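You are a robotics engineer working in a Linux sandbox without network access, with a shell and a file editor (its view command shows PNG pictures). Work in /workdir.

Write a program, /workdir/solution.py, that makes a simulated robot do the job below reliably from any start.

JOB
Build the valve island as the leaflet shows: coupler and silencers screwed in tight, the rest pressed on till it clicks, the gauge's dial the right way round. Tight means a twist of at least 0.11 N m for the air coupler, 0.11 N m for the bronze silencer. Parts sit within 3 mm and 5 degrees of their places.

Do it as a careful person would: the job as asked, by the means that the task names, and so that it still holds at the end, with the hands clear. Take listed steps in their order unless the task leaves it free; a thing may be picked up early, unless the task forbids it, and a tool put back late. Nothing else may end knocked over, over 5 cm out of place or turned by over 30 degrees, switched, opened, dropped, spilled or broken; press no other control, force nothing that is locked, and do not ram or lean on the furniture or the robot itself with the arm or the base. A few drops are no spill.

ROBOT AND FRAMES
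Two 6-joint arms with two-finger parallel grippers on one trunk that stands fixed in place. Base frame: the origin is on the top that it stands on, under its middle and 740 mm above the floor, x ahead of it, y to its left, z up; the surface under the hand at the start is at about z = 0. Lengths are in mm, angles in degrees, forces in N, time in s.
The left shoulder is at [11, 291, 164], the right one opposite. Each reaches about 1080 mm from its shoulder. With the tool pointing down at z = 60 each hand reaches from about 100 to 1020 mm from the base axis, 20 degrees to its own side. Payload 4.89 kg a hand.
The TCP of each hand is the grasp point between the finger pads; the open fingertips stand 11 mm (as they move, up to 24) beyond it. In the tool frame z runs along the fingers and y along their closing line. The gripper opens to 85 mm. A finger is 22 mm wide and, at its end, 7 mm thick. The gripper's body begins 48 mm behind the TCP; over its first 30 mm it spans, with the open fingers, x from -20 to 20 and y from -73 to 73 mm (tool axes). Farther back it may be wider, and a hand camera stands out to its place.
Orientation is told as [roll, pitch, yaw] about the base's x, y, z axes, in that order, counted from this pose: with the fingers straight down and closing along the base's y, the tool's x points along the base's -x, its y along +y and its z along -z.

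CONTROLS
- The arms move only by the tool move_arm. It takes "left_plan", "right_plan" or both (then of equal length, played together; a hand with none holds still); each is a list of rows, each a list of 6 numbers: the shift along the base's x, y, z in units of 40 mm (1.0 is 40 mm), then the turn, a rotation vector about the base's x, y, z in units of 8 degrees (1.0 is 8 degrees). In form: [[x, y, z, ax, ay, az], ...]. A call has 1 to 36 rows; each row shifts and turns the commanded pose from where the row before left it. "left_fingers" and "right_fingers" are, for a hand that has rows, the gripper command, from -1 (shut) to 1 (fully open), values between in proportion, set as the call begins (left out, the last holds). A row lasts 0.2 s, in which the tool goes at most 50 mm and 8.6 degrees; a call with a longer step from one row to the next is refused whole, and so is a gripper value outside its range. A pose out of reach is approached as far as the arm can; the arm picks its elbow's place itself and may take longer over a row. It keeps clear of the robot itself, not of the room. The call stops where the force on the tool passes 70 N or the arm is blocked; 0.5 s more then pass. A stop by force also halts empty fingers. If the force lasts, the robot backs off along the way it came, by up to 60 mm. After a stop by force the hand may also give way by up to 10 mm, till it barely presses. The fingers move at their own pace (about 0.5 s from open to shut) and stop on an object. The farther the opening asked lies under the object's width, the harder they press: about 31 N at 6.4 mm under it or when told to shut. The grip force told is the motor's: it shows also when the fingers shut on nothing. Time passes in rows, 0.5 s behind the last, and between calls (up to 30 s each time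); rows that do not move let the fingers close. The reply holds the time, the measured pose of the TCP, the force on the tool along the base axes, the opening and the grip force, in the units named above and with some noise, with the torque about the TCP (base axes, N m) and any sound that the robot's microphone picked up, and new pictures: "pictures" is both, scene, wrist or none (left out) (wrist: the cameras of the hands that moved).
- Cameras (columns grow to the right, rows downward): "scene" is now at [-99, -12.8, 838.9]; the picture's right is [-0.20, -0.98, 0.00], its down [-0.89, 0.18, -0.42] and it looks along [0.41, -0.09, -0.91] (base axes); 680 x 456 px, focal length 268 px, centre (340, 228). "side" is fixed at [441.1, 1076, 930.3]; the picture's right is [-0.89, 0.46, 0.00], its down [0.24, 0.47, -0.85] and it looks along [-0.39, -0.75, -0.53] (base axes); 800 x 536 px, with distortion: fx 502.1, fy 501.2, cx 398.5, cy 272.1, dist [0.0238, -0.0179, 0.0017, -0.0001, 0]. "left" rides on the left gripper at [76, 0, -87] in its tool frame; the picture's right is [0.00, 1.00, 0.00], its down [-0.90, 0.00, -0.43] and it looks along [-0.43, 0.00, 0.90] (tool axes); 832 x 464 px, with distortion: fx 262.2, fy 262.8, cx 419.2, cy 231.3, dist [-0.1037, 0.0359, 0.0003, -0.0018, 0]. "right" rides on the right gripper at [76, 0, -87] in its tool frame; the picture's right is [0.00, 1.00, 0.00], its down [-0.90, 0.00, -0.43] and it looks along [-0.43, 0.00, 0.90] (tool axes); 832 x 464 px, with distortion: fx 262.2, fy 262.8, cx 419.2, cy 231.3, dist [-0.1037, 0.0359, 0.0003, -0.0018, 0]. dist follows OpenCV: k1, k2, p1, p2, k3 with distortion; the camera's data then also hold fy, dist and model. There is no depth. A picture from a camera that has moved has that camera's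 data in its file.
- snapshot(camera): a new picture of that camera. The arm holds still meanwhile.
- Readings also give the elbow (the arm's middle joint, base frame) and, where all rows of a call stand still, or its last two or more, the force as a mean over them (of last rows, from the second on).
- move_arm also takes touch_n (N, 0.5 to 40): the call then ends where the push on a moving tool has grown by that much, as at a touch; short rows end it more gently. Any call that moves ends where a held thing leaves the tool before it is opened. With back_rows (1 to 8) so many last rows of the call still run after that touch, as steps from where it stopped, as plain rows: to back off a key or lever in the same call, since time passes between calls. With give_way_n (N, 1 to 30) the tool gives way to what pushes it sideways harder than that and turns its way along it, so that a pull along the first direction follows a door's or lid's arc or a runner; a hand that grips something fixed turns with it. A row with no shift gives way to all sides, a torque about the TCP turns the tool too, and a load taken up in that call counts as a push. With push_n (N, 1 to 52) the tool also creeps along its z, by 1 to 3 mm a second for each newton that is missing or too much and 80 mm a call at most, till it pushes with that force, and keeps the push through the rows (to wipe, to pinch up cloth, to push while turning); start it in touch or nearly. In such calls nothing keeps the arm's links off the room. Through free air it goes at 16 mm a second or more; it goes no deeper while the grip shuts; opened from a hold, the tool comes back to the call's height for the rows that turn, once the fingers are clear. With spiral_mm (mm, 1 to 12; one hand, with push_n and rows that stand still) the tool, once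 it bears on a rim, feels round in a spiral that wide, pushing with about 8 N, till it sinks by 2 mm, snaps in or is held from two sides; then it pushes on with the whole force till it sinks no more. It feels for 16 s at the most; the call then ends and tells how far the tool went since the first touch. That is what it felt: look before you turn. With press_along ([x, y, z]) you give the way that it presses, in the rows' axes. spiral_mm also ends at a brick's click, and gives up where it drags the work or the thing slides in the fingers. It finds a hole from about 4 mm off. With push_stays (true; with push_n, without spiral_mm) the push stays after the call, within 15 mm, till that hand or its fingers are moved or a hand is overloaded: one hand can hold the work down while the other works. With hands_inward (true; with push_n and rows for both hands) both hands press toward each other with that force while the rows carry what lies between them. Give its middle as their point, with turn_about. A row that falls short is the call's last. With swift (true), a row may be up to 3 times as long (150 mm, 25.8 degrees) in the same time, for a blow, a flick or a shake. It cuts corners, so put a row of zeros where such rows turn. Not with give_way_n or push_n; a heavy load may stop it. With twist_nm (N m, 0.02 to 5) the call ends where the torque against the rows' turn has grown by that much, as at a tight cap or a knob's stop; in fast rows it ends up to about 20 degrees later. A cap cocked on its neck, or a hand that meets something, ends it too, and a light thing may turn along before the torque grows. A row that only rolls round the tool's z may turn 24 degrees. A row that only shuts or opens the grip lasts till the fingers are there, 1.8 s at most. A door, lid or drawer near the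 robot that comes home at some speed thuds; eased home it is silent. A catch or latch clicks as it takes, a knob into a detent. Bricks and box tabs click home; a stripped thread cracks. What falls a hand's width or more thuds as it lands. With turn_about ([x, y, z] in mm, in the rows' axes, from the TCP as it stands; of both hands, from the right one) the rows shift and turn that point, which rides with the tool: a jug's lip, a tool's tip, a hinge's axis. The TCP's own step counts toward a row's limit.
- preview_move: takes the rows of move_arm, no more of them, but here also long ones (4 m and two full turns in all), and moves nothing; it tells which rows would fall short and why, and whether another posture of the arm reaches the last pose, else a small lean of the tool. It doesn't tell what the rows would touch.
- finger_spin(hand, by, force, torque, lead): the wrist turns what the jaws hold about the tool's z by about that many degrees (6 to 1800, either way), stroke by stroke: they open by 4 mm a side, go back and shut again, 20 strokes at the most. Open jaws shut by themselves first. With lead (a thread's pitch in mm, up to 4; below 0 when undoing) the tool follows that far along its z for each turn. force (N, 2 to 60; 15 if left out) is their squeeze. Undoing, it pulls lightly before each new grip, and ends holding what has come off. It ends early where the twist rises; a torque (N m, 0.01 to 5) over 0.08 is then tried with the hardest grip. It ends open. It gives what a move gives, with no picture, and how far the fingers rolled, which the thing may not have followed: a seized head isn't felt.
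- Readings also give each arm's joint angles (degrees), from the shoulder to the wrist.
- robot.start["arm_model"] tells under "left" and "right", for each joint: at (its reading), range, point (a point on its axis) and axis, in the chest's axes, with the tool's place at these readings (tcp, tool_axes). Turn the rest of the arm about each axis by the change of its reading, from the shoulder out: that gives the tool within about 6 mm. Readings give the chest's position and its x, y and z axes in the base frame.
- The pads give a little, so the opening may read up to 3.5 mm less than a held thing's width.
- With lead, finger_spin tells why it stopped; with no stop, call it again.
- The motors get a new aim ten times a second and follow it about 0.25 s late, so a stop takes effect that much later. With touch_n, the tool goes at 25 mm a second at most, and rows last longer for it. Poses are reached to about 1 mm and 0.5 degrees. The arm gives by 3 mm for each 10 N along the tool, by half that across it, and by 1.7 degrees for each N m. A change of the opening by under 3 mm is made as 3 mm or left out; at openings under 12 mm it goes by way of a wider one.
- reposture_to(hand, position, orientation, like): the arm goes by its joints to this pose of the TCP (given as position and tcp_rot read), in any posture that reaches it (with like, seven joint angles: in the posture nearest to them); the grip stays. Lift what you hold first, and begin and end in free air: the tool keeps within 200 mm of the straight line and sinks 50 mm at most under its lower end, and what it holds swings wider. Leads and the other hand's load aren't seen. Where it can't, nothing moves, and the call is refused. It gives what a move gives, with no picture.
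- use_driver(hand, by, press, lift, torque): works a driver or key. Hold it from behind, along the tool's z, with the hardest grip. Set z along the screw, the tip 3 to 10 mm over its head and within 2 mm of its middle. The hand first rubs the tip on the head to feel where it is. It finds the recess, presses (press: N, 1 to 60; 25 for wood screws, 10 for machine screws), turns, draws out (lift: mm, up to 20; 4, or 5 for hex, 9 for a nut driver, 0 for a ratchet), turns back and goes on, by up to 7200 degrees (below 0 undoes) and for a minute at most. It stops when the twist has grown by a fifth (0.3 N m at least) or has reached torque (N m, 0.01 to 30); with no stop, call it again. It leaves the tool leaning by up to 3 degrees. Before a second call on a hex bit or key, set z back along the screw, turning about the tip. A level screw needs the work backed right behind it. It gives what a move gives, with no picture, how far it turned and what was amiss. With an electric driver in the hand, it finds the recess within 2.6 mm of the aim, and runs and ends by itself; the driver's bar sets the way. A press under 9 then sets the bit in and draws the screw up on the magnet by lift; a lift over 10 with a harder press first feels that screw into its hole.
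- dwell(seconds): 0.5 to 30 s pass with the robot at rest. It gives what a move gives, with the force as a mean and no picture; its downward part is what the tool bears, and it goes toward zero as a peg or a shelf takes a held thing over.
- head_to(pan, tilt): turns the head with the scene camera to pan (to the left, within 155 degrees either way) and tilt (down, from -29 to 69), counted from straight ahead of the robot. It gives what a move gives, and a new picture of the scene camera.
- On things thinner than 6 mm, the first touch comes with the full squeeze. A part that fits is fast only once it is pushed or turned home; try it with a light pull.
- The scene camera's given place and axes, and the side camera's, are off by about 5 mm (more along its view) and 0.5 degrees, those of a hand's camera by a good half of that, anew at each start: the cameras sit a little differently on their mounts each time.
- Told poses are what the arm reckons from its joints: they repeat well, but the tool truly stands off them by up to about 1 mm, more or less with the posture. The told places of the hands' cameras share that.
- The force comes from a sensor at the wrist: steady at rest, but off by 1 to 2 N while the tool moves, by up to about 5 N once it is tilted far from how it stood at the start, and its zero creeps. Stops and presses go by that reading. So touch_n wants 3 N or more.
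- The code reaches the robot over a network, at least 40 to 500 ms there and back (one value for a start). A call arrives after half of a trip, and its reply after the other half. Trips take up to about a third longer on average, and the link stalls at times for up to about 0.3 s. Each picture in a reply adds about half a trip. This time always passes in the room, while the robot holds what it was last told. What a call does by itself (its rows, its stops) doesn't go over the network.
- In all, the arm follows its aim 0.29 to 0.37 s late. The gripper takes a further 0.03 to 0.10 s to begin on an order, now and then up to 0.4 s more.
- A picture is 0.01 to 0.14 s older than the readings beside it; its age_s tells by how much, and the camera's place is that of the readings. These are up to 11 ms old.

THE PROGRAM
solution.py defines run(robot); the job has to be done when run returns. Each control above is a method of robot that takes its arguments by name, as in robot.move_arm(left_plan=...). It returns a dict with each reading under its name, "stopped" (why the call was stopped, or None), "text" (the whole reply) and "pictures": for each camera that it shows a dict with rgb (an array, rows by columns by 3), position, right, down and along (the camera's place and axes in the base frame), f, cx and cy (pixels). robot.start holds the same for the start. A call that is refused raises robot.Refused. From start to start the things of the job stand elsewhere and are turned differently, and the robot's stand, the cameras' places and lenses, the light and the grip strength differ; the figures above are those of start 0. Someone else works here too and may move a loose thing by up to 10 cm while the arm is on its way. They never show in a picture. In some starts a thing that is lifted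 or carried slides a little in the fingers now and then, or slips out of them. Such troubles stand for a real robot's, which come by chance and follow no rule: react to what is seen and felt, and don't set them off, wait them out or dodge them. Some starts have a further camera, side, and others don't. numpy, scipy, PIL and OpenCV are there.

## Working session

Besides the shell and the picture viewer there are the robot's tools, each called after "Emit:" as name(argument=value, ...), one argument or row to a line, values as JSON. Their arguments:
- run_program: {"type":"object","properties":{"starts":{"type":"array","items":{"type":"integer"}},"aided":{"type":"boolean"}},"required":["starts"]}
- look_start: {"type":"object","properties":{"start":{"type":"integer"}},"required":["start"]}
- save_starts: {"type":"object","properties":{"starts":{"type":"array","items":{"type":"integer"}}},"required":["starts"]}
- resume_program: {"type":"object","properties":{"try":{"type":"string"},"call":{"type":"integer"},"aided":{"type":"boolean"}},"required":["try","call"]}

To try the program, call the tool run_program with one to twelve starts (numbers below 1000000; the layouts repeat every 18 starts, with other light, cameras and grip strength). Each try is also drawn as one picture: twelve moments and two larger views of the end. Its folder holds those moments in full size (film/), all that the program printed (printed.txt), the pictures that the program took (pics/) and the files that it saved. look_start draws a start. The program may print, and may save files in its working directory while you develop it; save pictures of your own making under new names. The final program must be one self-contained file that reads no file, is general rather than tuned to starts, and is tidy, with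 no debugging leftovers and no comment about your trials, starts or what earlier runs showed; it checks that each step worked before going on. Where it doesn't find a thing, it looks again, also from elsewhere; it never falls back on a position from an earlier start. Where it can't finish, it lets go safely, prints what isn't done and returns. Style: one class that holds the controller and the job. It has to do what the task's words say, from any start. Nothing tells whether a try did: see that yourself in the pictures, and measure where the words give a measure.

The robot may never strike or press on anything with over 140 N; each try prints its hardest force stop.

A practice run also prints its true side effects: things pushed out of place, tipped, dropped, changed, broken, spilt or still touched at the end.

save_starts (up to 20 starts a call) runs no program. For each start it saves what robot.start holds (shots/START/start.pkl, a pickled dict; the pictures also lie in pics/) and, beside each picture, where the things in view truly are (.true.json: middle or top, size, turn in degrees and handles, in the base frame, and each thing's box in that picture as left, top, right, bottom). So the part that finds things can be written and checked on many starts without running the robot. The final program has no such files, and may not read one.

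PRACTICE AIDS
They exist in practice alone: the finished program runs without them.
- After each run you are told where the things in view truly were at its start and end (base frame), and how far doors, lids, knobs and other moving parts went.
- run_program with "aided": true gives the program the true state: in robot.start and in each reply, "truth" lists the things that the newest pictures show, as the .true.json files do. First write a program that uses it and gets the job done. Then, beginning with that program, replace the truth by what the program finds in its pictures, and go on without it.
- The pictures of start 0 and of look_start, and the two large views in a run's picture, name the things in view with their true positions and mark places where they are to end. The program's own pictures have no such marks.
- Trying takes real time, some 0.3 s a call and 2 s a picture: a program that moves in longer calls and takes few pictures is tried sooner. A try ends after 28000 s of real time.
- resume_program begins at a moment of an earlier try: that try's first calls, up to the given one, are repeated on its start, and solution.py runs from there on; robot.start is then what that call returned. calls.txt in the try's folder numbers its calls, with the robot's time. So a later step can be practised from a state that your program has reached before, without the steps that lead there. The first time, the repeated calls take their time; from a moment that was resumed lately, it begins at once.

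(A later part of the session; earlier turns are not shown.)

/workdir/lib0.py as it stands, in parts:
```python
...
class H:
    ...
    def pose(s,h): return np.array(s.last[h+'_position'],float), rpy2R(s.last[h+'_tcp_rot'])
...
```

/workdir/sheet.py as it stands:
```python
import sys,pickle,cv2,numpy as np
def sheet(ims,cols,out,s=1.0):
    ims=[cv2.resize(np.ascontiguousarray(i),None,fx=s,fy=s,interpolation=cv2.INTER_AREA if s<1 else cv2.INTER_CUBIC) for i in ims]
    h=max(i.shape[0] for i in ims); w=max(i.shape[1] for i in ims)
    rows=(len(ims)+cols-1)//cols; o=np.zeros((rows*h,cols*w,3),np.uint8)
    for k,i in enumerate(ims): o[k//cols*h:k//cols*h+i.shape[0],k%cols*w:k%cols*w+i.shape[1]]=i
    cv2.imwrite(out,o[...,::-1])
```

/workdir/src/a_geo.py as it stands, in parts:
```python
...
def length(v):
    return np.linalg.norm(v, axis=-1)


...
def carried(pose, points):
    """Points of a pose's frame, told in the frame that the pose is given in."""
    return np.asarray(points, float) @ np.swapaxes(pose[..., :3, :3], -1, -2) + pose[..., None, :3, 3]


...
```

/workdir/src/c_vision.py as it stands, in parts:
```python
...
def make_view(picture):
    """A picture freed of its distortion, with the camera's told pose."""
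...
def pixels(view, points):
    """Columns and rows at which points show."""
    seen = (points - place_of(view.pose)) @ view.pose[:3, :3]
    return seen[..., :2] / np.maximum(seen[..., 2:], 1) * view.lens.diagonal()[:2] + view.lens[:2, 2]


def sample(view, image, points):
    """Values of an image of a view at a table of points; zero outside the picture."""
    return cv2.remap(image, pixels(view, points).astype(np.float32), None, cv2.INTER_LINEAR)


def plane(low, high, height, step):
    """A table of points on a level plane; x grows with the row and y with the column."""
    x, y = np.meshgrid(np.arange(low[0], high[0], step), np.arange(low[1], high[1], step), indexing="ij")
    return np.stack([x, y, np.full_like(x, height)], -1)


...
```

Emit:
run_program(
  starts=[1,2,4,6,7,8,9,10,12,13,14,15],
  aided=true,
)

```text
start 1: the program ran to its end; ended at 203 s after 110 calls; force stops 0; side effects: none; picture: runs/011_start1/film.png
truly, at the start (base frame, mm): air coupler middle [454.0, -247.0, 11.0], turned 26.0 degrees; bronze silencer middle [408.0, -283.0, 10.0], turned 31.0 degrees; bronze silencer middle [367.0, -350.0, 10.0], turned -99.0 degrees; orange solenoid valve middle [369.0, 395.0, 12.0], turned -152.0 degrees; blue solenoid valve middle [129.0, 235.0, 12.0], turned 108.0 degrees; green solenoid valve middle [225.0, 293.0, 12.0], turned -143.0 degrees; blue solenoid valve middle [427.0, 276.0, 12.0], turned 5.0 degrees; green solenoid valve middle [509.0, 352.0, 12.0], turned -7.0 degrees; push-in fitting middle [431.0, -79.0, 8.0], turned 69.0 degrees; push-in fitting middle [158.0, -266.0, 8.0], turned -175.0 degrees; push-in fitting middle [440.0, -145.0, 8.0], turned 31.0 degrees; push-in fitting middle [173.0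, -20.0, 8.0], turned -84.0 degrees; push-in fitting middle [215.0, 66.0, 8.0], turned 118.0 degrees; pressure gauge middle [203.0, -425.0, 19.0], turned -23.0 degrees; leaflet middle [610.0, -16.0, 133.0], turned -92.0 degrees; leaflet middle [599.0, 740.0, 133.0], turned -90.0 degrees
truly, at the end (base frame, mm): air coupler middle [454.0, -247.0, 11.0], turned 26.0 degrees; bronze silencer middle [408.0, -283.0, 10.0], turned 31.0 degrees; bronze silencer middle [367.0, -350.0, 10.0], turned -99.0 degrees; orange solenoid valve middle [369.0, 395.0, 12.0], turned -152.0 degrees; blue solenoid valve middle [129.0, 235.0, 12.0], turned 108.0 degrees; green solenoid valve middle [225.0, 293.0, 12.0], turned -143.0 degrees; blue solenoid valve middle [427.0, 276.0, 12.0], turned 5.0 degrees; green solenoid valve middle [509.0, 352.0, 12.0], turned -7.0 degrees; push-in fitting middle [431.0, -79.0, 8.0], turned 69.0 degrees; push-in fitting middle [158.0, -266.0, 8.0], turned -175.0 degrees; push-in fitting middle [440.0, -145.0, 8.0], turned 31.0 degrees; push-in fitting middle [173.0, -20.0, 8.0], turned -84.0 degrees; push-in fitting middle [215.0, 66.0, 8.0], turned 118.0 degrees; pressure gauge middle [203.0, -425.0, 19.0], turned -23.0 degrees; burnt punch middle [280.0, 505.0, 35.0], turned 90.0 degrees; thumb nut middle [310.0, 652.0, 151.0], turned -90.0 degrees

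start 2: the program ran to its end; ended at 161 s after 110 calls; force stops 0; side effects: none; picture: runs/011_start2/film.png
truly, at the start (base frame, mm): air coupler middle [427.0, -223.0, 11.0], turned 17.0 degrees; bronze silencer middle [362.0, -270.0, 34.0], turned 90.0 degrees; bronze silencer middle [323.0, -368.0, 10.0], turned -137.0 degrees; orange solenoid valve middle [379.0, 362.0, 12.0], turned 179.0 degrees; blue solenoid valve middle [134.0, 194.0, 12.0], turned -29.0 degrees; green solenoid valve middle [180.0, 303.0, 12.0], turned 124.0 degrees; blue solenoid valve middle [376.0, 230.0, 12.0], turned 71.0 degrees; green solenoid valve middle [483.0, 320.0, 12.0], turned -109.0 degrees; push-in fitting middle [268.0, -184.0, 10.0], turned -177.0 degrees; push-in fitting middle [204.0, 15.0, 8.0], turned -9.0 degrees; push-in fitting middle [444.0, -57.0, 8.0], turned 86.0 degrees; push-in fitting middle [217.0, 67.0, 8.0], turned -29.0 degrees; push-in fitting middle [436.0, -300.0, 8.0], turned 147.0 degrees; pressure gauge middle [254.0, -423.0, 19.0], turned -49.0 degrees; leaflet middle [610.0, 2.0, 133.0], turned -88.0 degrees
truly, at the end (base frame, mm): air coupler middle [427.0, -223.0, 11.0], turned 17.0 degrees; bronze silencer middle [362.0, -270.0, 34.0], turned 90.0 degrees; bronze silencer middle [323.0, -368.0, 10.0], turned -137.0 degrees; orange solenoid valve middle [379.0, 362.0, 12.0], turned 179.0 degrees; blue solenoid valve middle [134.0, 194.0, 12.0], turned -29.0 degrees; green solenoid valve middle [180.0, 303.0, 12.0], turned 124.0 degrees; blue solenoid valve middle [376.0, 230.0, 12.0], turned 71.0 degrees; green solenoid valve middle [483.0, 320.0, 12.0], turned -109.0 degrees; push-in fitting middle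 [204.0, 15.0, 8.0], turned -9.0 degrees; push-in fitting middle [444.0, -57.0, 8.0], turned 86.0 degrees; push-in fitting middle [217.0, 67.0, 8.0], turned -29.0 degrees; push-in fitting middle [436.0, -300.0, 8.0], turned 147.0 degrees; pressure gauge middle [254.0, -423.0, 19.0], turned -49.0 degrees; burnt punch middle [280.0, 505.0, 35.0], turned 90.0 degrees; thumb nut middle [310.0, 652.0, 151.0], turned -90.0 degrees; die spring middle [310.0, 652.0, 58.0], turned -90.0 degrees

start 4: the program ran to its end; ended at 172 s after 111 calls; force stops 0; side effects: none; picture: runs/011_start4/film.png
truly, at the start (base frame, mm): air coupler middle [414.0, -291.0, 11.0], turned 163.0 degrees; bronze silencer middle [423.0, -342.0, 10.0], turned 59.0 degrees; bronze silencer middle [407.0, -418.0, 10.0], turned -177.0 degrees; orange solenoid valve middle [403.0, 350.0, 12.0], turned 141.0 degrees; blue solenoid valve middle [278.0, 189.0, 12.0], turned 149.0 degrees; green solenoid valve middle [178.0, 276.0, 12.0], turned -37.0 degrees; blue solenoid valve middle [448.0, 156.0, 12.0], turned -42.0 degrees; green solenoid valve middle [502.0, 267.0, 12.0], turned -104.0 degrees; push-in fitting middle [325.0, -274.0, 10.0], turned -51.0 degrees; push-in fitting middle [453.0, -204.0, 8.0], turned -4.0 degrees; push-in fitting middle [153.0, -56.0, 8.0], turned -62.0 degrees; push-in fitting middle [206.0, -169.0, 8.0], turned -18.0 degrees; pressure gauge middle [462.0, -441.0, 19.0], turned -95.0 degrees; leaflet middle [613.0, -60.0, 133.0], turned -92.0 degrees
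truly, at the end (base frame, mm): air coupler middle [414.0, -291.0, 11.0], turned 163.0 degrees; bronze silencer middle [423.0, -342.0, 10.0], turned 59.0 degrees; bronze silencer middle [407.0, -418.0, 10.0], turned -177.0 degrees; orange solenoid valve middle [403.0, 350.0, 12.0], turned 141.0 degrees; blue solenoid valve middle [278.0, 189.0, 12.0], turned 149.0 degrees; green solenoid valve middle [178.0, 276.0, 12.0], turned -37.0 degrees; blue solenoid valve middle [448.0, 156.0, 12.0], turned -42.0 degrees; green solenoid valve middle [502.0, 267.0, 12.0], turned -104.0 degrees; push-in fitting middle [453.0, -204.0, 8.0], turned -4.0 degrees; push-in fitting middle [153.0, -56.0, 8.0], turned -62.0 degrees; pressure gauge middle [462.0, -441.0, 19.0], turned -95.0 degrees; burnt punch middle [280.0, 405.0, 35.0], turned 90.0 degrees; thumb nut middle [310.0, 552.0, 151.0], turned -90.0 degrees; die spring middle [310.0, 552.0, 58.0], turned -90.0 degrees; new punch middle [310.0, 594.0, 88.0], turned -90.0 degrees; die anvil middle [310.0, 594.0, 31.0], turned -90.0 degrees

start 6: the program ran to its end; ended at 160 s after 110 calls; force stops 0; side effects: none; picture: runs/011_start6/film.png
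truly, at the start (base frame, mm): air coupler middle [369.0, -270.0, 11.0], turned 112.0 degrees; bronze silencer middle [389.0, -339.0, 10.0], turned -121.0 degrees; bronze silencer middle [300.0, -460.0, 10.0], turned -136.0 degrees; orange solenoid valve middle [312.0, 329.0, 12.0], turned -33.0 degrees; blue solenoid valve middle [193.0, 210.0, 12.0], turned 14.0 degrees; green solenoid valve middle [165.0, 312.0, 12.0], turned -140.0 degrees; blue solenoid valve middle [302.0, 176.0, 26.0], turned -72.0 degrees; green solenoid valve middle [392.0, 123.0, 12.0], turned 146.0 degrees; push-in fitting middle [491.0, -370.0, 8.0], turned -79.0 degrees; push-in fitting middle [115.0, -36.0, 8.0], turned -59.0 degrees; push-in fitting middle [61.0, -106.0, 8.0], turned 129.0 degrees; push-in fitting middle [392.0, -126.0, 8.0], turned -59.0 degrees; pressure gauge middle [250.0, -367.0, 28.0], turned -90.0 degrees; leaflet middle [573.0, -26.0, 133.0], turned -89.0 degrees
truly, at the end (base frame, mm): air coupler middle [369.0, -270.0, 11.0], turned 112.0 degrees; bronze silencer middle [389.0, -339.0, 10.0], turned -121.0 degrees; bronze silencer middle [300.0, -460.0, 10.0], turned -136.0 degrees; orange solenoid valve middle [312.0, 329.0, 12.0], turned -33.0 degrees; blue solenoid valve middle [193.0, 210.0, 12.0], turned 14.0 degrees; green solenoid valve middle [165.0, 312.0, 12.0], turned -140.0 degrees; blue solenoid valve middle [302.0, 176.0, 26.0], turned -72.0 degrees; green solenoid valve middle [392.0, 123.0, 12.0], turned 146.0 degrees; push-in fitting middle [115.0, -36.0, 8.0], turned -59.0 degrees; push-in fitting middle [61.0, -106.0, 8.0], turned 129.0 degrees; pressure gauge middle [250.0, -367.0, 28.0], turned -90.0 degrees; burnt punch middle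 [230.0, 455.0, 35.0], turned 90.0 degrees; die spring middle [260.0, 602.0, 58.0], turned -90.0 degrees; thumb nut middle [260.0, 602.0, 151.0], turned -90.0 degrees; leaflet middle [573.0, -26.0, 133.0], turned -89.0 degrees; punch plate middle [260.0, 690.0, 92.0], turned -90.0 degrees

start 7: the program ran to its end; ended at 180 s after 111 calls; force stops 0; side effects: none; picture: runs/011_start7/film.png
truly, at the start (base frame, mm): air coupler middle [353.0, -424.0, 11.0], turned -120.0 degrees; bronze silencer middle [388.0, -520.0, 10.0], turned -35.0 degrees; bronze silencer middle [371.0, -590.0, 10.0], turned -163.0 degrees; orange solenoid valve middle [423.0, 153.0, 12.0], turned -158.0 degrees; blue solenoid valve middle [181.0, -19.0, 12.0], turned -58.0 degrees; green solenoid valve middle [241.0, 137.0, 12.0], turned -107.0 degrees; blue solenoid valve middle [380.0, -66.0, 12.0], turned -44.0 degrees; green solenoid valve middle [481.0, 12.0, 12.0], turned -159.0 degrees; push-in fitting middle [402.0, -316.0, 8.0], turned 3.0 degrees; push-in fitting middle [343.0, -510.0, 8.0], turned -94.0 degrees; push-in fitting middle [98.0, -615.0, 8.0], turned 101.0 degrees; push-in fitting middle [17.0, -282.0, 8.0], turned -40.0 degrees; push-in fitting middle [403.0, -216.0, 8.0], turned 46.0 degrees; pressure gauge middle [304.0, -661.0, 19.0], turned -8.0 degrees; leaflet middle [556.0, -288.0, 133.0], turned -87.0 degrees
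truly, at the end (base frame, mm): bronze silencer middle [371.0, -590.0, 10.0], turned -163.0 degrees; orange solenoid valve middle [423.0, 153.0, 12.0], turned -158.0 degrees; blue solenoid valve middle [181.0, -19.0, 12.0], turned -58.0 degrees; green solenoid valve middle [241.0, 137.0, 12.0], turned -107.0 degrees; blue solenoid valve middle [380.0, -66.0, 12.0], turned -44.0 degrees; green solenoid valve middle [481.0, 12.0, 12.0], turned -159.0 degrees; push-in fitting middle [17.0, -282.0, 8.0], turned -40.0 degrees; push-in fitting middle [403.0, -216.0, 8.0], turned 46.0 degrees; pressure gauge middle [304.0, -661.0, 19.0], turned -8.0 degrees; burnt punch middle [230.0, 255.0, 35.0], turned 90.0 degrees; thumb nut middle [260.0, 402.0, 151.0], turned -90.0 degrees; die spring middle [260.0, 402.0, 58.0], turned -90.0 degrees; leaflet middle [549.0, 490.0, 133.0], turned -90.0 degrees; die anvil middle [260.0, 444.0, 31.0], turned -90.0 degrees; black backing bar middle [260.0, 490.0, 122.0], turned -90.0 degrees; punch plate middle [260.0, 490.0, 92.0], turned -90.0 degrees

start 8: the program ran to its end; ended at 172 s after 110 calls; force stops 0; side effects: none; picture: runs/011_start8/film.png
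truly, at the start (base frame, mm): air coupler middle [437.0, -233.0, 11.0], turned 3.0 degrees; bronze silencer middle [414.0, -334.0, 10.0], turned -166.0 degrees; bronze silencer middle [428.0, -423.0, 10.0], turned 177.0 degrees; orange solenoid valve middle [427.0, 300.0, 12.0], turned -87.0 degrees; blue solenoid valve middle [99.0, 72.0, 12.0], turned 25.0 degrees; green solenoid valve middle [190.0, 269.0, 12.0], turned 58.0 degrees; blue solenoid valve middle [358.0, 175.0, 12.0], turned -105.0 degrees; green solenoid valve middle [541.0, 197.0, 12.0], turned -58.0 degrees; push-in fitting middle [425.0, -79.0, 8.0], turned -103.0 degrees; push-in fitting middle [64.0, -166.0, 8.0], turned 163.0 degrees; push-in fitting middle [402.0, -379.0, 8.0], turned 150.0 degrees; push-in fitting middle [502.0, -389.0, 8.0], turned -73.0 degrees; push-in fitting middle [441.0, -303.0, 8.0], turned 152.0 degrees; pressure gauge middle [300.0, -417.0, 28.0], turned -90.0 degrees; leaflet middle [582.0, -102.0, 133.0], turned -87.0 degrees; burnt punch middle [280.0, 405.0, 35.0], turned 90.0 degrees
truly, at the end (base frame, mm): air coupler middle [437.0, -233.0, 11.0], turned 3.0 degrees; bronze silencer middle [414.0, -334.0, 10.0], turned -166.0 degrees; bronze silencer middle [428.0, -423.0, 10.0], turned 177.0 degrees; orange solenoid valve middle [427.0, 300.0, 12.0], turned -87.0 degrees; blue solenoid valve middle [99.0, 72.0, 12.0], turned 25.0 degrees; green solenoid valve middle [190.0, 269.0, 12.0], turned 58.0 degrees; blue solenoid valve middle [358.0, 175.0, 12.0], turned -105.0 degrees; green solenoid valve middle [541.0, 197.0, 12.0], turned -58.0 degrees; push-in fitting middle [425.0, -79.0, 8.0], turned -103.0 degrees; push-in fitting middle [64.0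, -166.0, 8.0], turned 163.0 degrees; push-in fitting middle [402.0, -379.0, 8.0], turned 150.0 degrees; pressure gauge middle [300.0, -417.0, 28.0], turned -90.0 degrees; burnt punch middle [280.0, 405.0, 35.0], turned 90.0 degrees; thumb nut middle [310.0, 552.0, 151.0], turned -90.0 degrees; die spring middle [310.0, 552.0, 58.0], turned -90.0 degrees; die anvil middle [310.0, 594.0, 31.0], turned -90.0 degrees

start 9: the program ran to its end; ended at 174 s after 110 calls; force stops 0; side effects: none; picture: runs/011_start9/film.png
truly, at the start (base frame, mm): air coupler middle [400.0, -115.0, 11.0], turned 39.0 degrees; bronze silencer middle [381.0, -184.0, 10.0], turned -70.0 degrees; bronze silencer middle [399.0, -284.0, 10.0], turned 175.0 degrees; orange solenoid valve middle [397.0, 385.0, 12.0], turned -50.0 degrees; blue solenoid valve middle [170.0, 189.0, 12.0], turned -49.0 degrees; green solenoid valve middle [54.0, 278.0, 12.0], turned -90.0 degrees; blue solenoid valve middle [254.0, 291.0, 26.0], turned -92.0 degrees; green solenoid valve middle [513.0, 249.0, 12.0], turned 6.0 degrees; push-in fitting middle [104.0, -167.0, 8.0], turned -122.0 degrees; push-in fitting middle [187.0, -105.0, 8.0], turned -164.0 degrees; push-in fitting middle [191.0, 1.0, 8.0], turned -158.0 degrees; push-in fitting middle [318.0, -403.0, 8.0], turned -28.0 degrees; pressure gauge middle [300.0, -317.0, 28.0], turned -90.0 degrees; leaflet middle [550.0, -62.0, 133.0], turned -88.0 degrees
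truly, at the end (base frame, mm): air coupler middle [400.0, -115.0, 11.0], turned 39.0 degrees; bronze silencer middle [381.0, -184.0, 10.0], turned -70.0 degrees; orange solenoid valve middle [411.0, 307.0, 12.0], turned -24.0 degrees; blue solenoid valve middle [170.0, 189.0, 12.0], turned -49.0 degrees; green solenoid valve middle [54.0, 278.0, 12.0], turned -90.0 degrees; blue solenoid valve middle [254.0, 291.0, 26.0], turned -92.0 degrees; green solenoid valve middle [513.0, 249.0, 12.0], turned 6.0 degrees; push-in fitting middle [191.0, 1.0, 8.0], turned -158.0 degrees; push-in fitting middle [318.0, -403.0, 8.0], turned -28.0 degrees; pressure gauge middle [300.0, -317.0, 28.0], turned -90.0 degrees; burnt punch middle [280.0, 505.0, 35.0], turned 90.0 degrees; die spring middle [310.0, 652.0, 58.0], turned -90.0 degrees; thumb nut middle [310.0, 652.0, 151.0], turned -90.0 degrees; die anvil middle [310.0, 694.0, 31.0], turned -90.0 degrees; leaflet middle [550.0, -62.0, 133.0], turned -88.0 degrees; punch plate middle [310.0, 740.0, 92.0], turned -90.0 degrees

start 10: the program ran to its end; ended at 172 s after 111 calls; force stops 0; side effects: none; picture: runs/011_start10/film.png
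truly, at the start (base frame, mm): air coupler middle [464.0, -232.0, 11.0], turned -77.0 degrees; bronze silencer middle [425.0, -365.0, 10.0], turned -70.0 degrees; bronze silencer middle [420.0, -493.0, 10.0], turned 2.0 degrees; orange solenoid valve middle [381.0, 291.0, 12.0], turned -38.0 degrees; blue solenoid valve middle [176.0, -73.0, 12.0], turned -155.0 degrees; green solenoid valve middle [137.0, 114.0, 12.0], turned -104.0 degrees; blue solenoid valve middle [458.0, 108.0, 26.0], turned -74.0 degrees; green solenoid valve middle [333.0, 175.0, 12.0], turned 64.0 degrees; push-in fitting middle [427.0, -206.0, 8.0], turned 179.0 degrees; push-in fitting middle [139.0, -180.0, 8.0], turned -36.0 degrees; push-in fitting middle [444.0, -81.0, 8.0], turned -150.0 degrees; push-in fitting middle [236.0, -212.0, 11.0], turned 154.0 degrees; pressure gauge middle [334.0, -445.0, 19.0], turned 87.0 degrees; leaflet middle [620.0, -62.0, 133.0], turned -92.0 degrees; burnt punch middle [280.0, 405.0, 35.0], turned 90.0 degrees
truly, at the end (base frame, mm): air coupler middle [464.0, -232.0, 11.0], turned -77.0 degrees; bronze silencer middle [425.0, -365.0, 10.0], turned -70.0 degrees; bronze silencer middle [420.0, -493.0, 10.0], turned 2.0 degrees; orange solenoid valve middle [381.0, 291.0, 12.0], turned -38.0 degrees; blue solenoid valve middle [176.0, -73.0, 12.0], turned -155.0 degrees; green solenoid valve middle [137.0, 114.0, 12.0], turned -104.0 degrees; blue solenoid valve middle [458.0, 108.0, 26.0], turned -74.0 degrees; green solenoid valve middle [333.0, 175.0, 12.0], turned 64.0 degrees; push-in fitting middle [427.0, -206.0, 8.0], turned 179.0 degrees; push-in fitting middle [101.0, -260.0, 8.0], turned 96.0 degrees; push-in fitting middle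 [444.0, -81.0, 8.0], turned -150.0 degrees; pressure gauge middle [334.0, -445.0, 19.0], turned 87.0 degrees; burnt punch middle [280.0, 405.0, 35.0], turned 90.0 degrees; thumb nut middle [310.0, 552.0, 151.0], turned -90.0 degrees; die spring middle [310.0, 552.0, 58.0], turned -90.0 degrees; new punch middle [310.0, 594.0, 88.0], turned -90.0 degrees

start 12: the program ran to its end; ended at 187 s after 111 calls; force stops 0; side effects: none; picture: runs/011_start12/film.png
truly, at the start (base frame, mm): air coupler middle [392.0, -645.0, 11.0], turned -107.0 degrees; bronze silencer middle [400.0, -756.0, 10.0], turned 92.0 degrees; bronze silencer middle [359.0, -778.0, 10.0], turned -11.0 degrees; orange solenoid valve middle [409.0, -74.0, 12.0], turned -48.0 degrees; blue solenoid valve middle [130.0, -256.0, 12.0], turned -163.0 degrees; green solenoid valve middle [127.0, -74.0, 12.0], turned 177.0 degrees; blue solenoid valve middle [277.0, -187.0, 12.0], turned -6.0 degrees; green solenoid valve middle [419.0, -377.0, 12.0], turned 151.0 degrees; push-in fitting middle [154.0, -761.0, 8.0], turned 69.0 degrees; push-in fitting middle [331.0, -838.0, 8.0], turned 166.0 degrees; push-in fitting middle [80.0, -823.0, 8.0], turned 154.0 degrees; push-in fitting middle [211.0, -855.0, 8.0], turned 114.0 degrees; push-in fitting middle [138.0, -643.0, 8.0], turned 33.0 degrees; pressure gauge middle [260.0, -795.0, 19.0], turned -72.0 degrees; leaflet middle [574.0, -445.0, 133.0], turned -91.0 degrees; burnt punch middle [230.0, 55.0, 35.0], turned 90.0 degrees
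truly, at the end (base frame, mm): air coupler middle [392.0, -645.0, 11.0], turned -107.0 degrees; bronze silencer middle [400.0, -756.0, 10.0], turned 92.0 degrees; orange solenoid valve middle [409.0, -74.0, 12.0], turned -48.0 degrees; blue solenoid valve middle [130.0, -256.0, 12.0], turned -163.0 degrees; green solenoid valve middle [127.0, -74.0, 12.0], turned 177.0 degrees; blue solenoid valve middle [277.0, -187.0, 12.0], turned -6.0 degrees; green solenoid valve middle [419.0, -377.0, 12.0], turned 151.0 degrees; push-in fitting middle [154.0, -761.0, 8.0], turned 69.0 degrees; push-in fitting middle [80.0, -823.0, 8.0], turned 154.0 degrees; push-in fitting middle [211.0, -855.0, 8.0], turned 114.0 degrees; push-in fitting middle [138.0, -643.0, 8.0], turned 33.0 degrees; pressure gauge middle [260.0, -795.0, 19.0], turned -72.0 degrees; burnt punch middle [230.0, 55.0, 35.0], turned 90.0 degrees; thumb nut middle [260.0, 202.0, 151.0], turned -90.0 degrees; die spring middle [260.0, 202.0, 58.0], turned -90.0 degrees; new punch middle [260.0, 244.0, 88.0], turned -90.0 degrees

start 13: the program ran to its end; ended at 155 s after 110 calls; force stops 0; side effects: none; picture: runs/011_start13/film.png
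truly, at the start (base frame, mm): air coupler middle [353.0, -180.0, 14.0], turned -122.0 degrees; bronze silencer middle [397.0, -192.0, 10.0], turned -136.0 degrees; bronze silencer middle [362.0, -317.0, 34.0], turned 90.0 degrees; orange solenoid valve middle [387.0, 443.0, 12.0], turned 60.0 degrees; blue solenoid valve middle [174.0, 144.0, 12.0], turned 69.0 degrees; green solenoid valve middle [133.0, 234.0, 12.0], turned -102.0 degrees; blue solenoid valve middle [260.0, 303.0, 26.0], turned -89.0 degrees; green solenoid valve middle [432.0, 249.0, 12.0], turned -116.0 degrees; push-in fitting middle [172.0, -113.0, 8.0], turned 143.0 degrees; push-in fitting middle [271.0, -387.0, 8.0], turned -8.0 degrees; push-in fitting middle [217.0, -80.0, 8.0], turned -171.0 degrees; push-in fitting middle [130.0, -196.0, 8.0], turned 38.0 degrees; push-in fitting middle [189.0, -174.0, 8.0], turned -6.0 degrees; pressure gauge middle [300.0, -317.0, 28.0], turned -90.0 degrees; leaflet middle [587.0, 12.0, 133.0], turned -91.0 degrees
truly, at the end (base frame, mm): air coupler middle [353.0, -180.0, 14.0], turned -122.0 degrees; bronze silencer middle [397.0, -192.0, 10.0], turned -136.0 degrees; bronze silencer middle [362.0, -317.0, 34.0], turned 90.0 degrees; orange solenoid valve middle [387.0, 443.0, 12.0], turned 60.0 degrees; blue solenoid valve middle [174.0, 144.0, 12.0], turned 69.0 degrees; green solenoid valve middle [133.0, 234.0, 12.0], turned -102.0 degrees; blue solenoid valve middle [260.0, 303.0, 26.0], turned -89.0 degrees; green solenoid valve middle [432.0, 249.0, 12.0], turned -116.0 degrees; push-in fitting middle [271.0, -387.0, 8.0], turned -8.0 degrees; pressure gauge middle [300.0, -317.0, 28.0], turned -90.0 degrees; burnt punch middle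 [280.0, 505.0, 35.0], turned 90.0 degrees; die spring middle [310.0, 652.0, 58.0], turned -90.0 degrees; thumb nut middle [310.0, 652.0, 151.0], turned -90.0 degrees; die anvil middle [310.0, 694.0, 31.0], turned -90.0 degrees; punch plate middle [310.0, 740.0, 92.0], turned -90.0 degrees; black backing bar middle [310.0, 740.0, 122.0], turned -90.0 degrees

start 14: the program ran to its end; ended at 166 s after 110 calls; force stops 0; side effects: none; picture: runs/011_start14/film.png
truly, at the start (base frame, mm): air coupler middle [409.0, -316.0, 11.0], turned 84.0 degrees; bronze silencer middle [362.0, -370.0, 34.0], turned 90.0 degrees; bronze silencer middle [399.0, -448.0, 10.0], turned -178.0 degrees; orange solenoid valve middle [460.0, 257.0, 12.0], turned -9.0 degrees; blue solenoid valve middle [234.0, 181.0, 12.0], turned 50.0 degrees; green solenoid valve middle [299.0, 329.0, 12.0], turned -97.0 degrees; blue solenoid valve middle [447.0, 42.0, 12.0], turned -170.0 degrees; green solenoid valve middle [451.0, 161.0, 12.0], turned -148.0 degrees; push-in fitting middle [429.0, -201.0, 8.0], turned -58.0 degrees; push-in fitting middle [66.0, -171.0, 8.0], turned 82.0 degrees; push-in fitting middle [156.0, -281.0, 8.0], turned -106.0 degrees; push-in fitting middle [404.0, -95.0, 8.0], turned -93.0 degrees; push-in fitting middle [434.0, -258.0, 8.0], turned -63.0 degrees; pressure gauge middle [453.0, -483.0, 19.0], turned -72.0 degrees; leaflet middle [613.0, -147.0, 133.0], turned -87.0 degrees
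truly, at the end (base frame, mm): air coupler middle [409.0, -316.0, 11.0], turned 84.0 degrees; bronze silencer middle [362.0, -370.0, 34.0], turned 90.0 degrees; bronze silencer middle [399.0, -448.0, 10.0], turned -178.0 degrees; orange solenoid valve middle [460.0, 257.0, 12.0], turned -9.0 degrees; blue solenoid valve middle [234.0, 181.0, 12.0], turned 50.0 degrees; green solenoid valve middle [299.0, 329.0, 12.0], turned -97.0 degrees; blue solenoid valve middle [447.0, 42.0, 12.0], turned -170.0 degrees; green solenoid valve middle [451.0, 161.0, 12.0], turned -148.0 degrees; push-in fitting middle [429.0, -201.0, 8.0], turned -58.0 degrees; push-in fitting middle [66.0, -171.0, 8.0], turned 82.0 degrees; push-in fitting middle [156.0, -281.0, 8.0], turned -106.0 degrees; push-in fitting middle [404.0, -95.0, 8.0], turned -93.0 degrees; push-in fitting middle [434.0, -258.0, 8.0], turned -63.0 degrees; pressure gauge middle [453.0, -483.0, 19.0], turned -72.0 degrees; burnt punch middle [280.0, 405.0, 35.0], turned 90.0 degrees; thumb nut middle [310.0, 552.0, 151.0], turned -90.0 degrees

start 15: the program ran to its end; ended at 185 s after 110 calls; force stops 0; side effects: none; picture: runs/011_start15/film.png
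truly, at the start (base frame, mm): air coupler middle [456.0, -238.0, 11.0], turned 45.0 degrees; bronze silencer middle [393.0, -334.0, 10.0], turned 178.0 degrees; bronze silencer middle [396.0, -395.0, 10.0], turned -175.0 degrees; orange solenoid valve middle [365.0, 235.0, 26.0], turned -72.0 degrees; blue solenoid valve middle [219.0, 155.0, 12.0], turned 166.0 degrees; green solenoid valve middle [136.0, 123.0, 12.0], turned 101.0 degrees; blue solenoid valve middle [413.0, 103.0, 12.0], turned 139.0 degrees; green solenoid valve middle [478.0, 242.0, 12.0], turned -103.0 degrees; push-in fitting middle [100.0, -294.0, 8.0], turned -150.0 degrees; push-in fitting middle [216.0, -37.0, 8.0], turned -84.0 degrees; push-in fitting middle [430.0, -196.0, 8.0], turned 55.0 degrees; push-in fitting middle [417.0, -148.0, 8.0], turned 22.0 degrees; push-in fitting middle [477.0, -132.0, 8.0], turned -160.0 degrees; pressure gauge middle [290.0, -533.0, 19.0], turned -170.0 degrees; leaflet middle [609.0, -90.0, 133.0], turned -90.0 degrees
truly, at the end (base frame, mm): air coupler middle [456.0, -238.0, 11.0], turned 45.0 degrees; bronze silencer middle [393.0, -334.0, 10.0], turned 178.0 degrees; bronze silencer middle [396.0, -395.0, 10.0], turned -175.0 degrees; orange solenoid valve middle [365.0, 235.0, 26.0], turned -72.0 degrees; blue solenoid valve middle [219.0, 155.0, 12.0], turned 166.0 degrees; green solenoid valve middle [136.0, 123.0, 12.0], turned 101.0 degrees; blue solenoid valve middle [413.0, 103.0, 12.0], turned 139.0 degrees; green solenoid valve middle [478.0, 242.0, 12.0], turned -103.0 degrees; push-in fitting middle [100.0, -294.0, 8.0], turned -150.0 degrees; push-in fitting middle [216.0, -37.0, 8.0], turned -84.0 degrees; push-in fitting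 middle [430.0, -196.0, 8.0], turned 55.0 degrees; push-in fitting middle [417.0, -148.0, 8.0], turned 22.0 degrees; push-in fitting middle [477.0, -132.0, 8.0], turned -160.0 degrees; pressure gauge middle [290.0, -533.0, 19.0], turned -170.0 degrees; burnt punch middle [280.0, 405.0, 35.0], turned 90.0 degrees; leaflet middle [609.0, -90.0, 133.0], turned -90.0 degrees
```

```bash
cd /workdir; grep -E "^(left|right)|None,|False" runs/011_start*/out.txt | cut -c1-170; grep -E "(survey|close).* None [0-9]" runs/011_start*/out.txt; du -sh runs/011_start1
```

```text
runs/011_start1/out.txt:left 6 42 [ -0.23   0.62   3.81  -0.02  -0.14   0.28 309.48  10.05  -0.05   0.34] 0.12483289616378102 0.21159657532943246
runs/011_start1/out.txt:right 6 42 [ -1.72   0.3   -2.67  -0.31  -0.46   0.21 309.31   9.74  -0.02  -0.4 ] 0.07927820036650246 0.15523919701272285
runs/011_start10/out.txt:left 6 41 [  0.79  -2.48  -3.07  -0.1    0.23  -0.34 309.69 -89.22  -0.02   0.36] 0.14823436023402792 0.22319585852559323
runs/011_start10/out.txt:right 6 42 [  0.17   1.5   -3.15  -0.11  -0.16   0.08 309.79 -89.56  -0.11  -0.26] 0.19893997201160118 0.31683163814299903
runs/011_start12/out.txt:left 6 37 [  -2.11   -1.02   -4.57    0.23   -0.02   -0.05  260.09 -440.04   -0.04
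runs/011_start12/out.txt:right 6 38 [   2.93    2.2    -0.37   -0.07    0.38    0.1   259.85 -440.45    0.09
runs/011_start13/out.txt:left 6 32 [ -2.19   0.7    1.51   0.08  -0.13   0.27 310.77   9.6   -0.05   0.08] 0.14199909924411713 0.2360221730618396
runs/011_start13/out.txt:right 6 42 [ -2.41  -0.66   3.2    0.1    0.04   0.08 310.8    9.88   0.    -0.12] 0.10095161337440572 0.16969288280087538
runs/011_start14/out.txt:left 6 40 [  1.36  -0.6   -0.19  -0.22   0.01   0.02 309.66 -90.4    0.02   0.31] 0.11587605888212238 0.16034326483320313
runs/011_start14/out.txt:right 6 42 [ -2.55  -0.5    2.43   0.18  -0.3   -0.56 309.98 -89.89   0.1   -0.6 ] 0.09194930097081055 0.2197974107699411
runs/011_start15/out.txt:left 6 41 [ -0.85   0.24  -2.     0.11  -0.06  -0.22 309.92 -89.43   0.03   0.2 ] 0.08716641590393692 0.1403455402435973
runs/011_start15/out.txt:right 6 42 [  1.87   0.07   2.69  -0.18   0.07   0.07 309.81 -90.03  -0.04   0.01] 0.08196451855155829 0.13974637189781852
runs/011_start2/out.txt:left 6 42 [  2.44   0.27   1.16  -0.01   0.2    0.02 310.47   9.46  -0.15   0.05] 0.10921408419892487 0.2212567513331461
runs/011_start2/out.txt:right 6 42 [  1.48   0.83   3.27   0.3   -0.14   0.15 310.79  10.17  -0.07  -0.25] 0.1234982600449257 0.17995862233139248
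runs/011_start4/out.txt:left 6 42 [ -0.06   1.95  -3.29   0.27  -0.22   0.02 311.07 -89.82  -0.09   0.09] 0.16524919424787754 0.2281998768098747
runs/011_start4/out.txt:right 6 42 [  2.03   2.22   2.59   0.11   0.    -0.03 310.97 -89.3   -0.06  -0.02] 0.14609985976531448 0.23481516108546138
runs/011_start6/out.txt:left 6 31 [  0.78   0.03   5.99   0.1   -0.     0.09 260.68 -40.15   0.07   0.15] 0.1010897894321786 0.17623681675149783
runs/011_start6/out.txt:right 6 40 [  3.73   1.5    0.71  -0.21   0.03  -0.05 260.75 -40.23  -0.09  -0.65] 0.09814149903550629 0.20372932485705422
runs/011_start7/out.txt:left 6 32 [   1.85    0.03    5.46   -0.17    0.5     0.03  259.26 -240.71   -0.08
runs/011_start7/out.txt:right 6 41 [  -1.83   -1.05    3.98   -0.06    0.35   -0.1   260.57 -240.05    0.05
runs/011_start8/out.txt:left 6 39 [  1.52  -0.81  -1.22   0.04   0.06   0.21 309.86 -89.76  -0.02  -0.12] 0.09684837874914365 0.13792323052487204
runs/011_start8/out.txt:right 6 42 [ -0.68   0.74   6.17   0.18  -0.18   0.02 310.39 -89.66   0.03   0.15] 0.10790416193327701 0.19400607820539226
runs/011_start9/out.txt:left 6 42 [ -0.95   1.85   2.62  -0.1   -0.27  -0.06 310.87  10.86   0.08   0.57] 0.12946941609433793 0.2622440942512537
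runs/011_start9/out.txt:right 6 42 [  2.86   1.67   2.1    0.09   0.13   0.02 309.83  10.73  -0.01  -0.08] 0.13849594500334206 0.19843085783961958
63M	runs/011_start1
```

```bash
cd /workdir && rm -rf runs/01[01]_start*/pics runs/00[2-9]*/film; cat > data.py <<'EOF'
import pickle,glob,os
for f in 'src/a_geo src/b_model src/c_vision'.split(): exec(open(f'/workdir/{f}.py').read())
from sheet import sheet
STARTS=[0,1,2,4,5,6,7,8,9,10,11,12,13,14,15,17]
def load(s):
    d=pickle.load(open(glob.glob(f'/workdir/runs/01[01]_start{s}/data.pkl')[0],'rb'))
    for l in d['log']:
        p=dict(l['pic']); p['rgb']=cv2.imdecode(l['jpg'],1); v=make_view(p); v.pose=v.told@d['mount'][l['hand']]; l['view']=v
    close=[l for l in d['log'] if l['tag']=='close']
    d['things']=sorted(d['things'],key=lambda t:t['centre'][1]); d['close']=[close[2*k:2*k+2] for k in range(len(d['things']))]
    return d
def crop(v,P,r=45,z=2):
    u=pixels(v,np.array(P,float)); M=np.array([[z,0,r*z-u[0]*z],[0,z,r*z-u[1]*z]])
    return cv2.warpAffine(v.rgb,M,(2*r*z,2*r*z),flags=cv2.INTER_CUBIC)
EOF
python - <<'EOF'
from data import *
ims=[];ims2=[]
for s in STARTS:
    d=load(s); seen=set(); row=[]
    for name in ('coupler','silencer','fitting','gauge'):
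        k=[i for i,t in enumerate(d['things']) if name in t['name']]
        k=max(k,key=lambda i:abs(d['things'][i]['tilt']-90)) 
        row.append(crop(d['close'][k][0]['view'],d['things'][k]['centre'],50,2))
    ims+=row
sheet(ims,8,'v/a.png')
EOF
```

```text
(no output)
```

View /workdir/v/a.png

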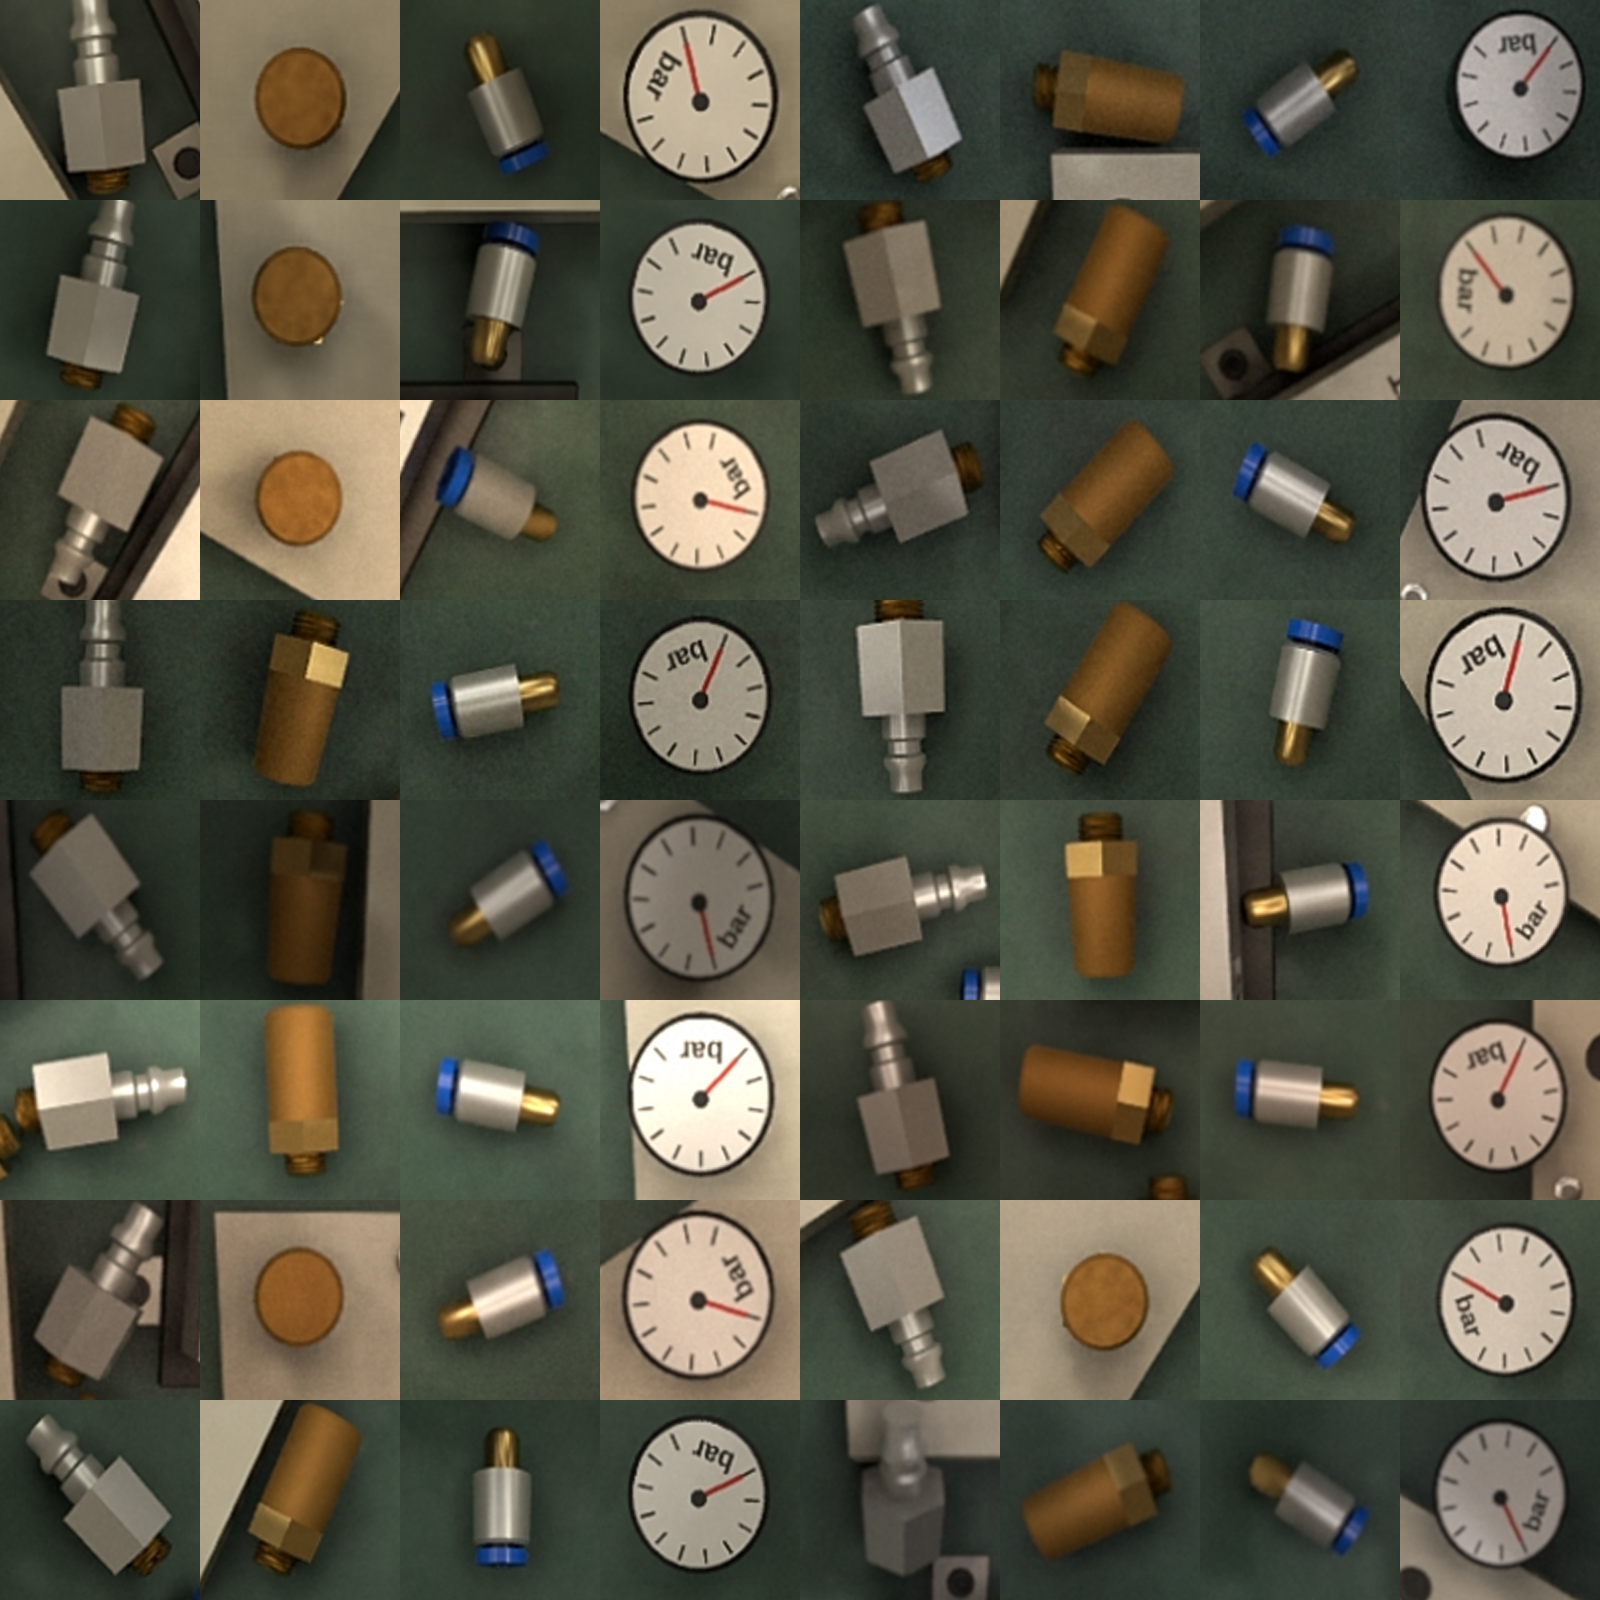

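```bash
cd /workdir && python - <<'EOF'
from data import *
ims=[]
for s in (6,9,10,11,13,15):
    d=load(s)
    k=[i for i,t in enumerate(d['things']) if 'valve' in t['name'] and t['tilt']<10][0]
    ims+=[crop(d['close'][k][j]['view'],d['things'][k]['centre'],100,1.3 and 1) for j in (0,1)]
    for nm in ('green','orange'):
        k=[i for i,t in enumerate(d['things']) if nm in t['name']][0]
        ims+=[crop(d['close'][k][j]['view'],d['things'][k]['centre'],100,1) for j in (0,1)]
    k=[i for i,t in enumerate(d['things']) if 'gauge' in t['name']][0]
    ims+=[crop(d['close'][k][1]['view'],d['things'][k]['centre'],50,2)]
    sv=[l['view'] for l in d['log'] if l['tag']=='survey']; c=np.array(d['things'][k]['centre'])
    v=min([v for v in sv if 20<pixels(v,c)[1]<240],key=lambda v:abs(length(v.pose[:2,3]-c[:2])-220))
    ims+=[crop(v,c,25,4)]
sheet(ims,8,'v/a.png')
# ortho of fixture
d=load(14); v=d['log'][0]['view']
out=[]
for z,v in ((36,d['log'][0]['view']),(8,d['log'][1]['view']),(8,d['log'][5]['view'])):
    T=carried(d['man']['left'],plane((-90,-260),(90,220),z,1/3)); im=sample(v,v.rgb,T)
    im=(255*(im/255.)**0.6).astype('u1')
    for x in range(-80,90,20): cv2.line(im,(0,(x+90)*3),(12,(x+90)*3),(255,255,0)); cv2.putText(im,str(x),(14,(x+90)*3+4),0,0.4,(255,255,0))
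    for y in range(-260,220,20): cv2.line(im,((y+260)*3,0),((y+260)*3,12),(255,255,0)); cv2.putText(im,str(y),((y+260)*3-12,24),0,0.4,(255,255,0))
    out.append(im)
sheet(out,1,'v/b.png')
EOF
```

```text
(no output)
```

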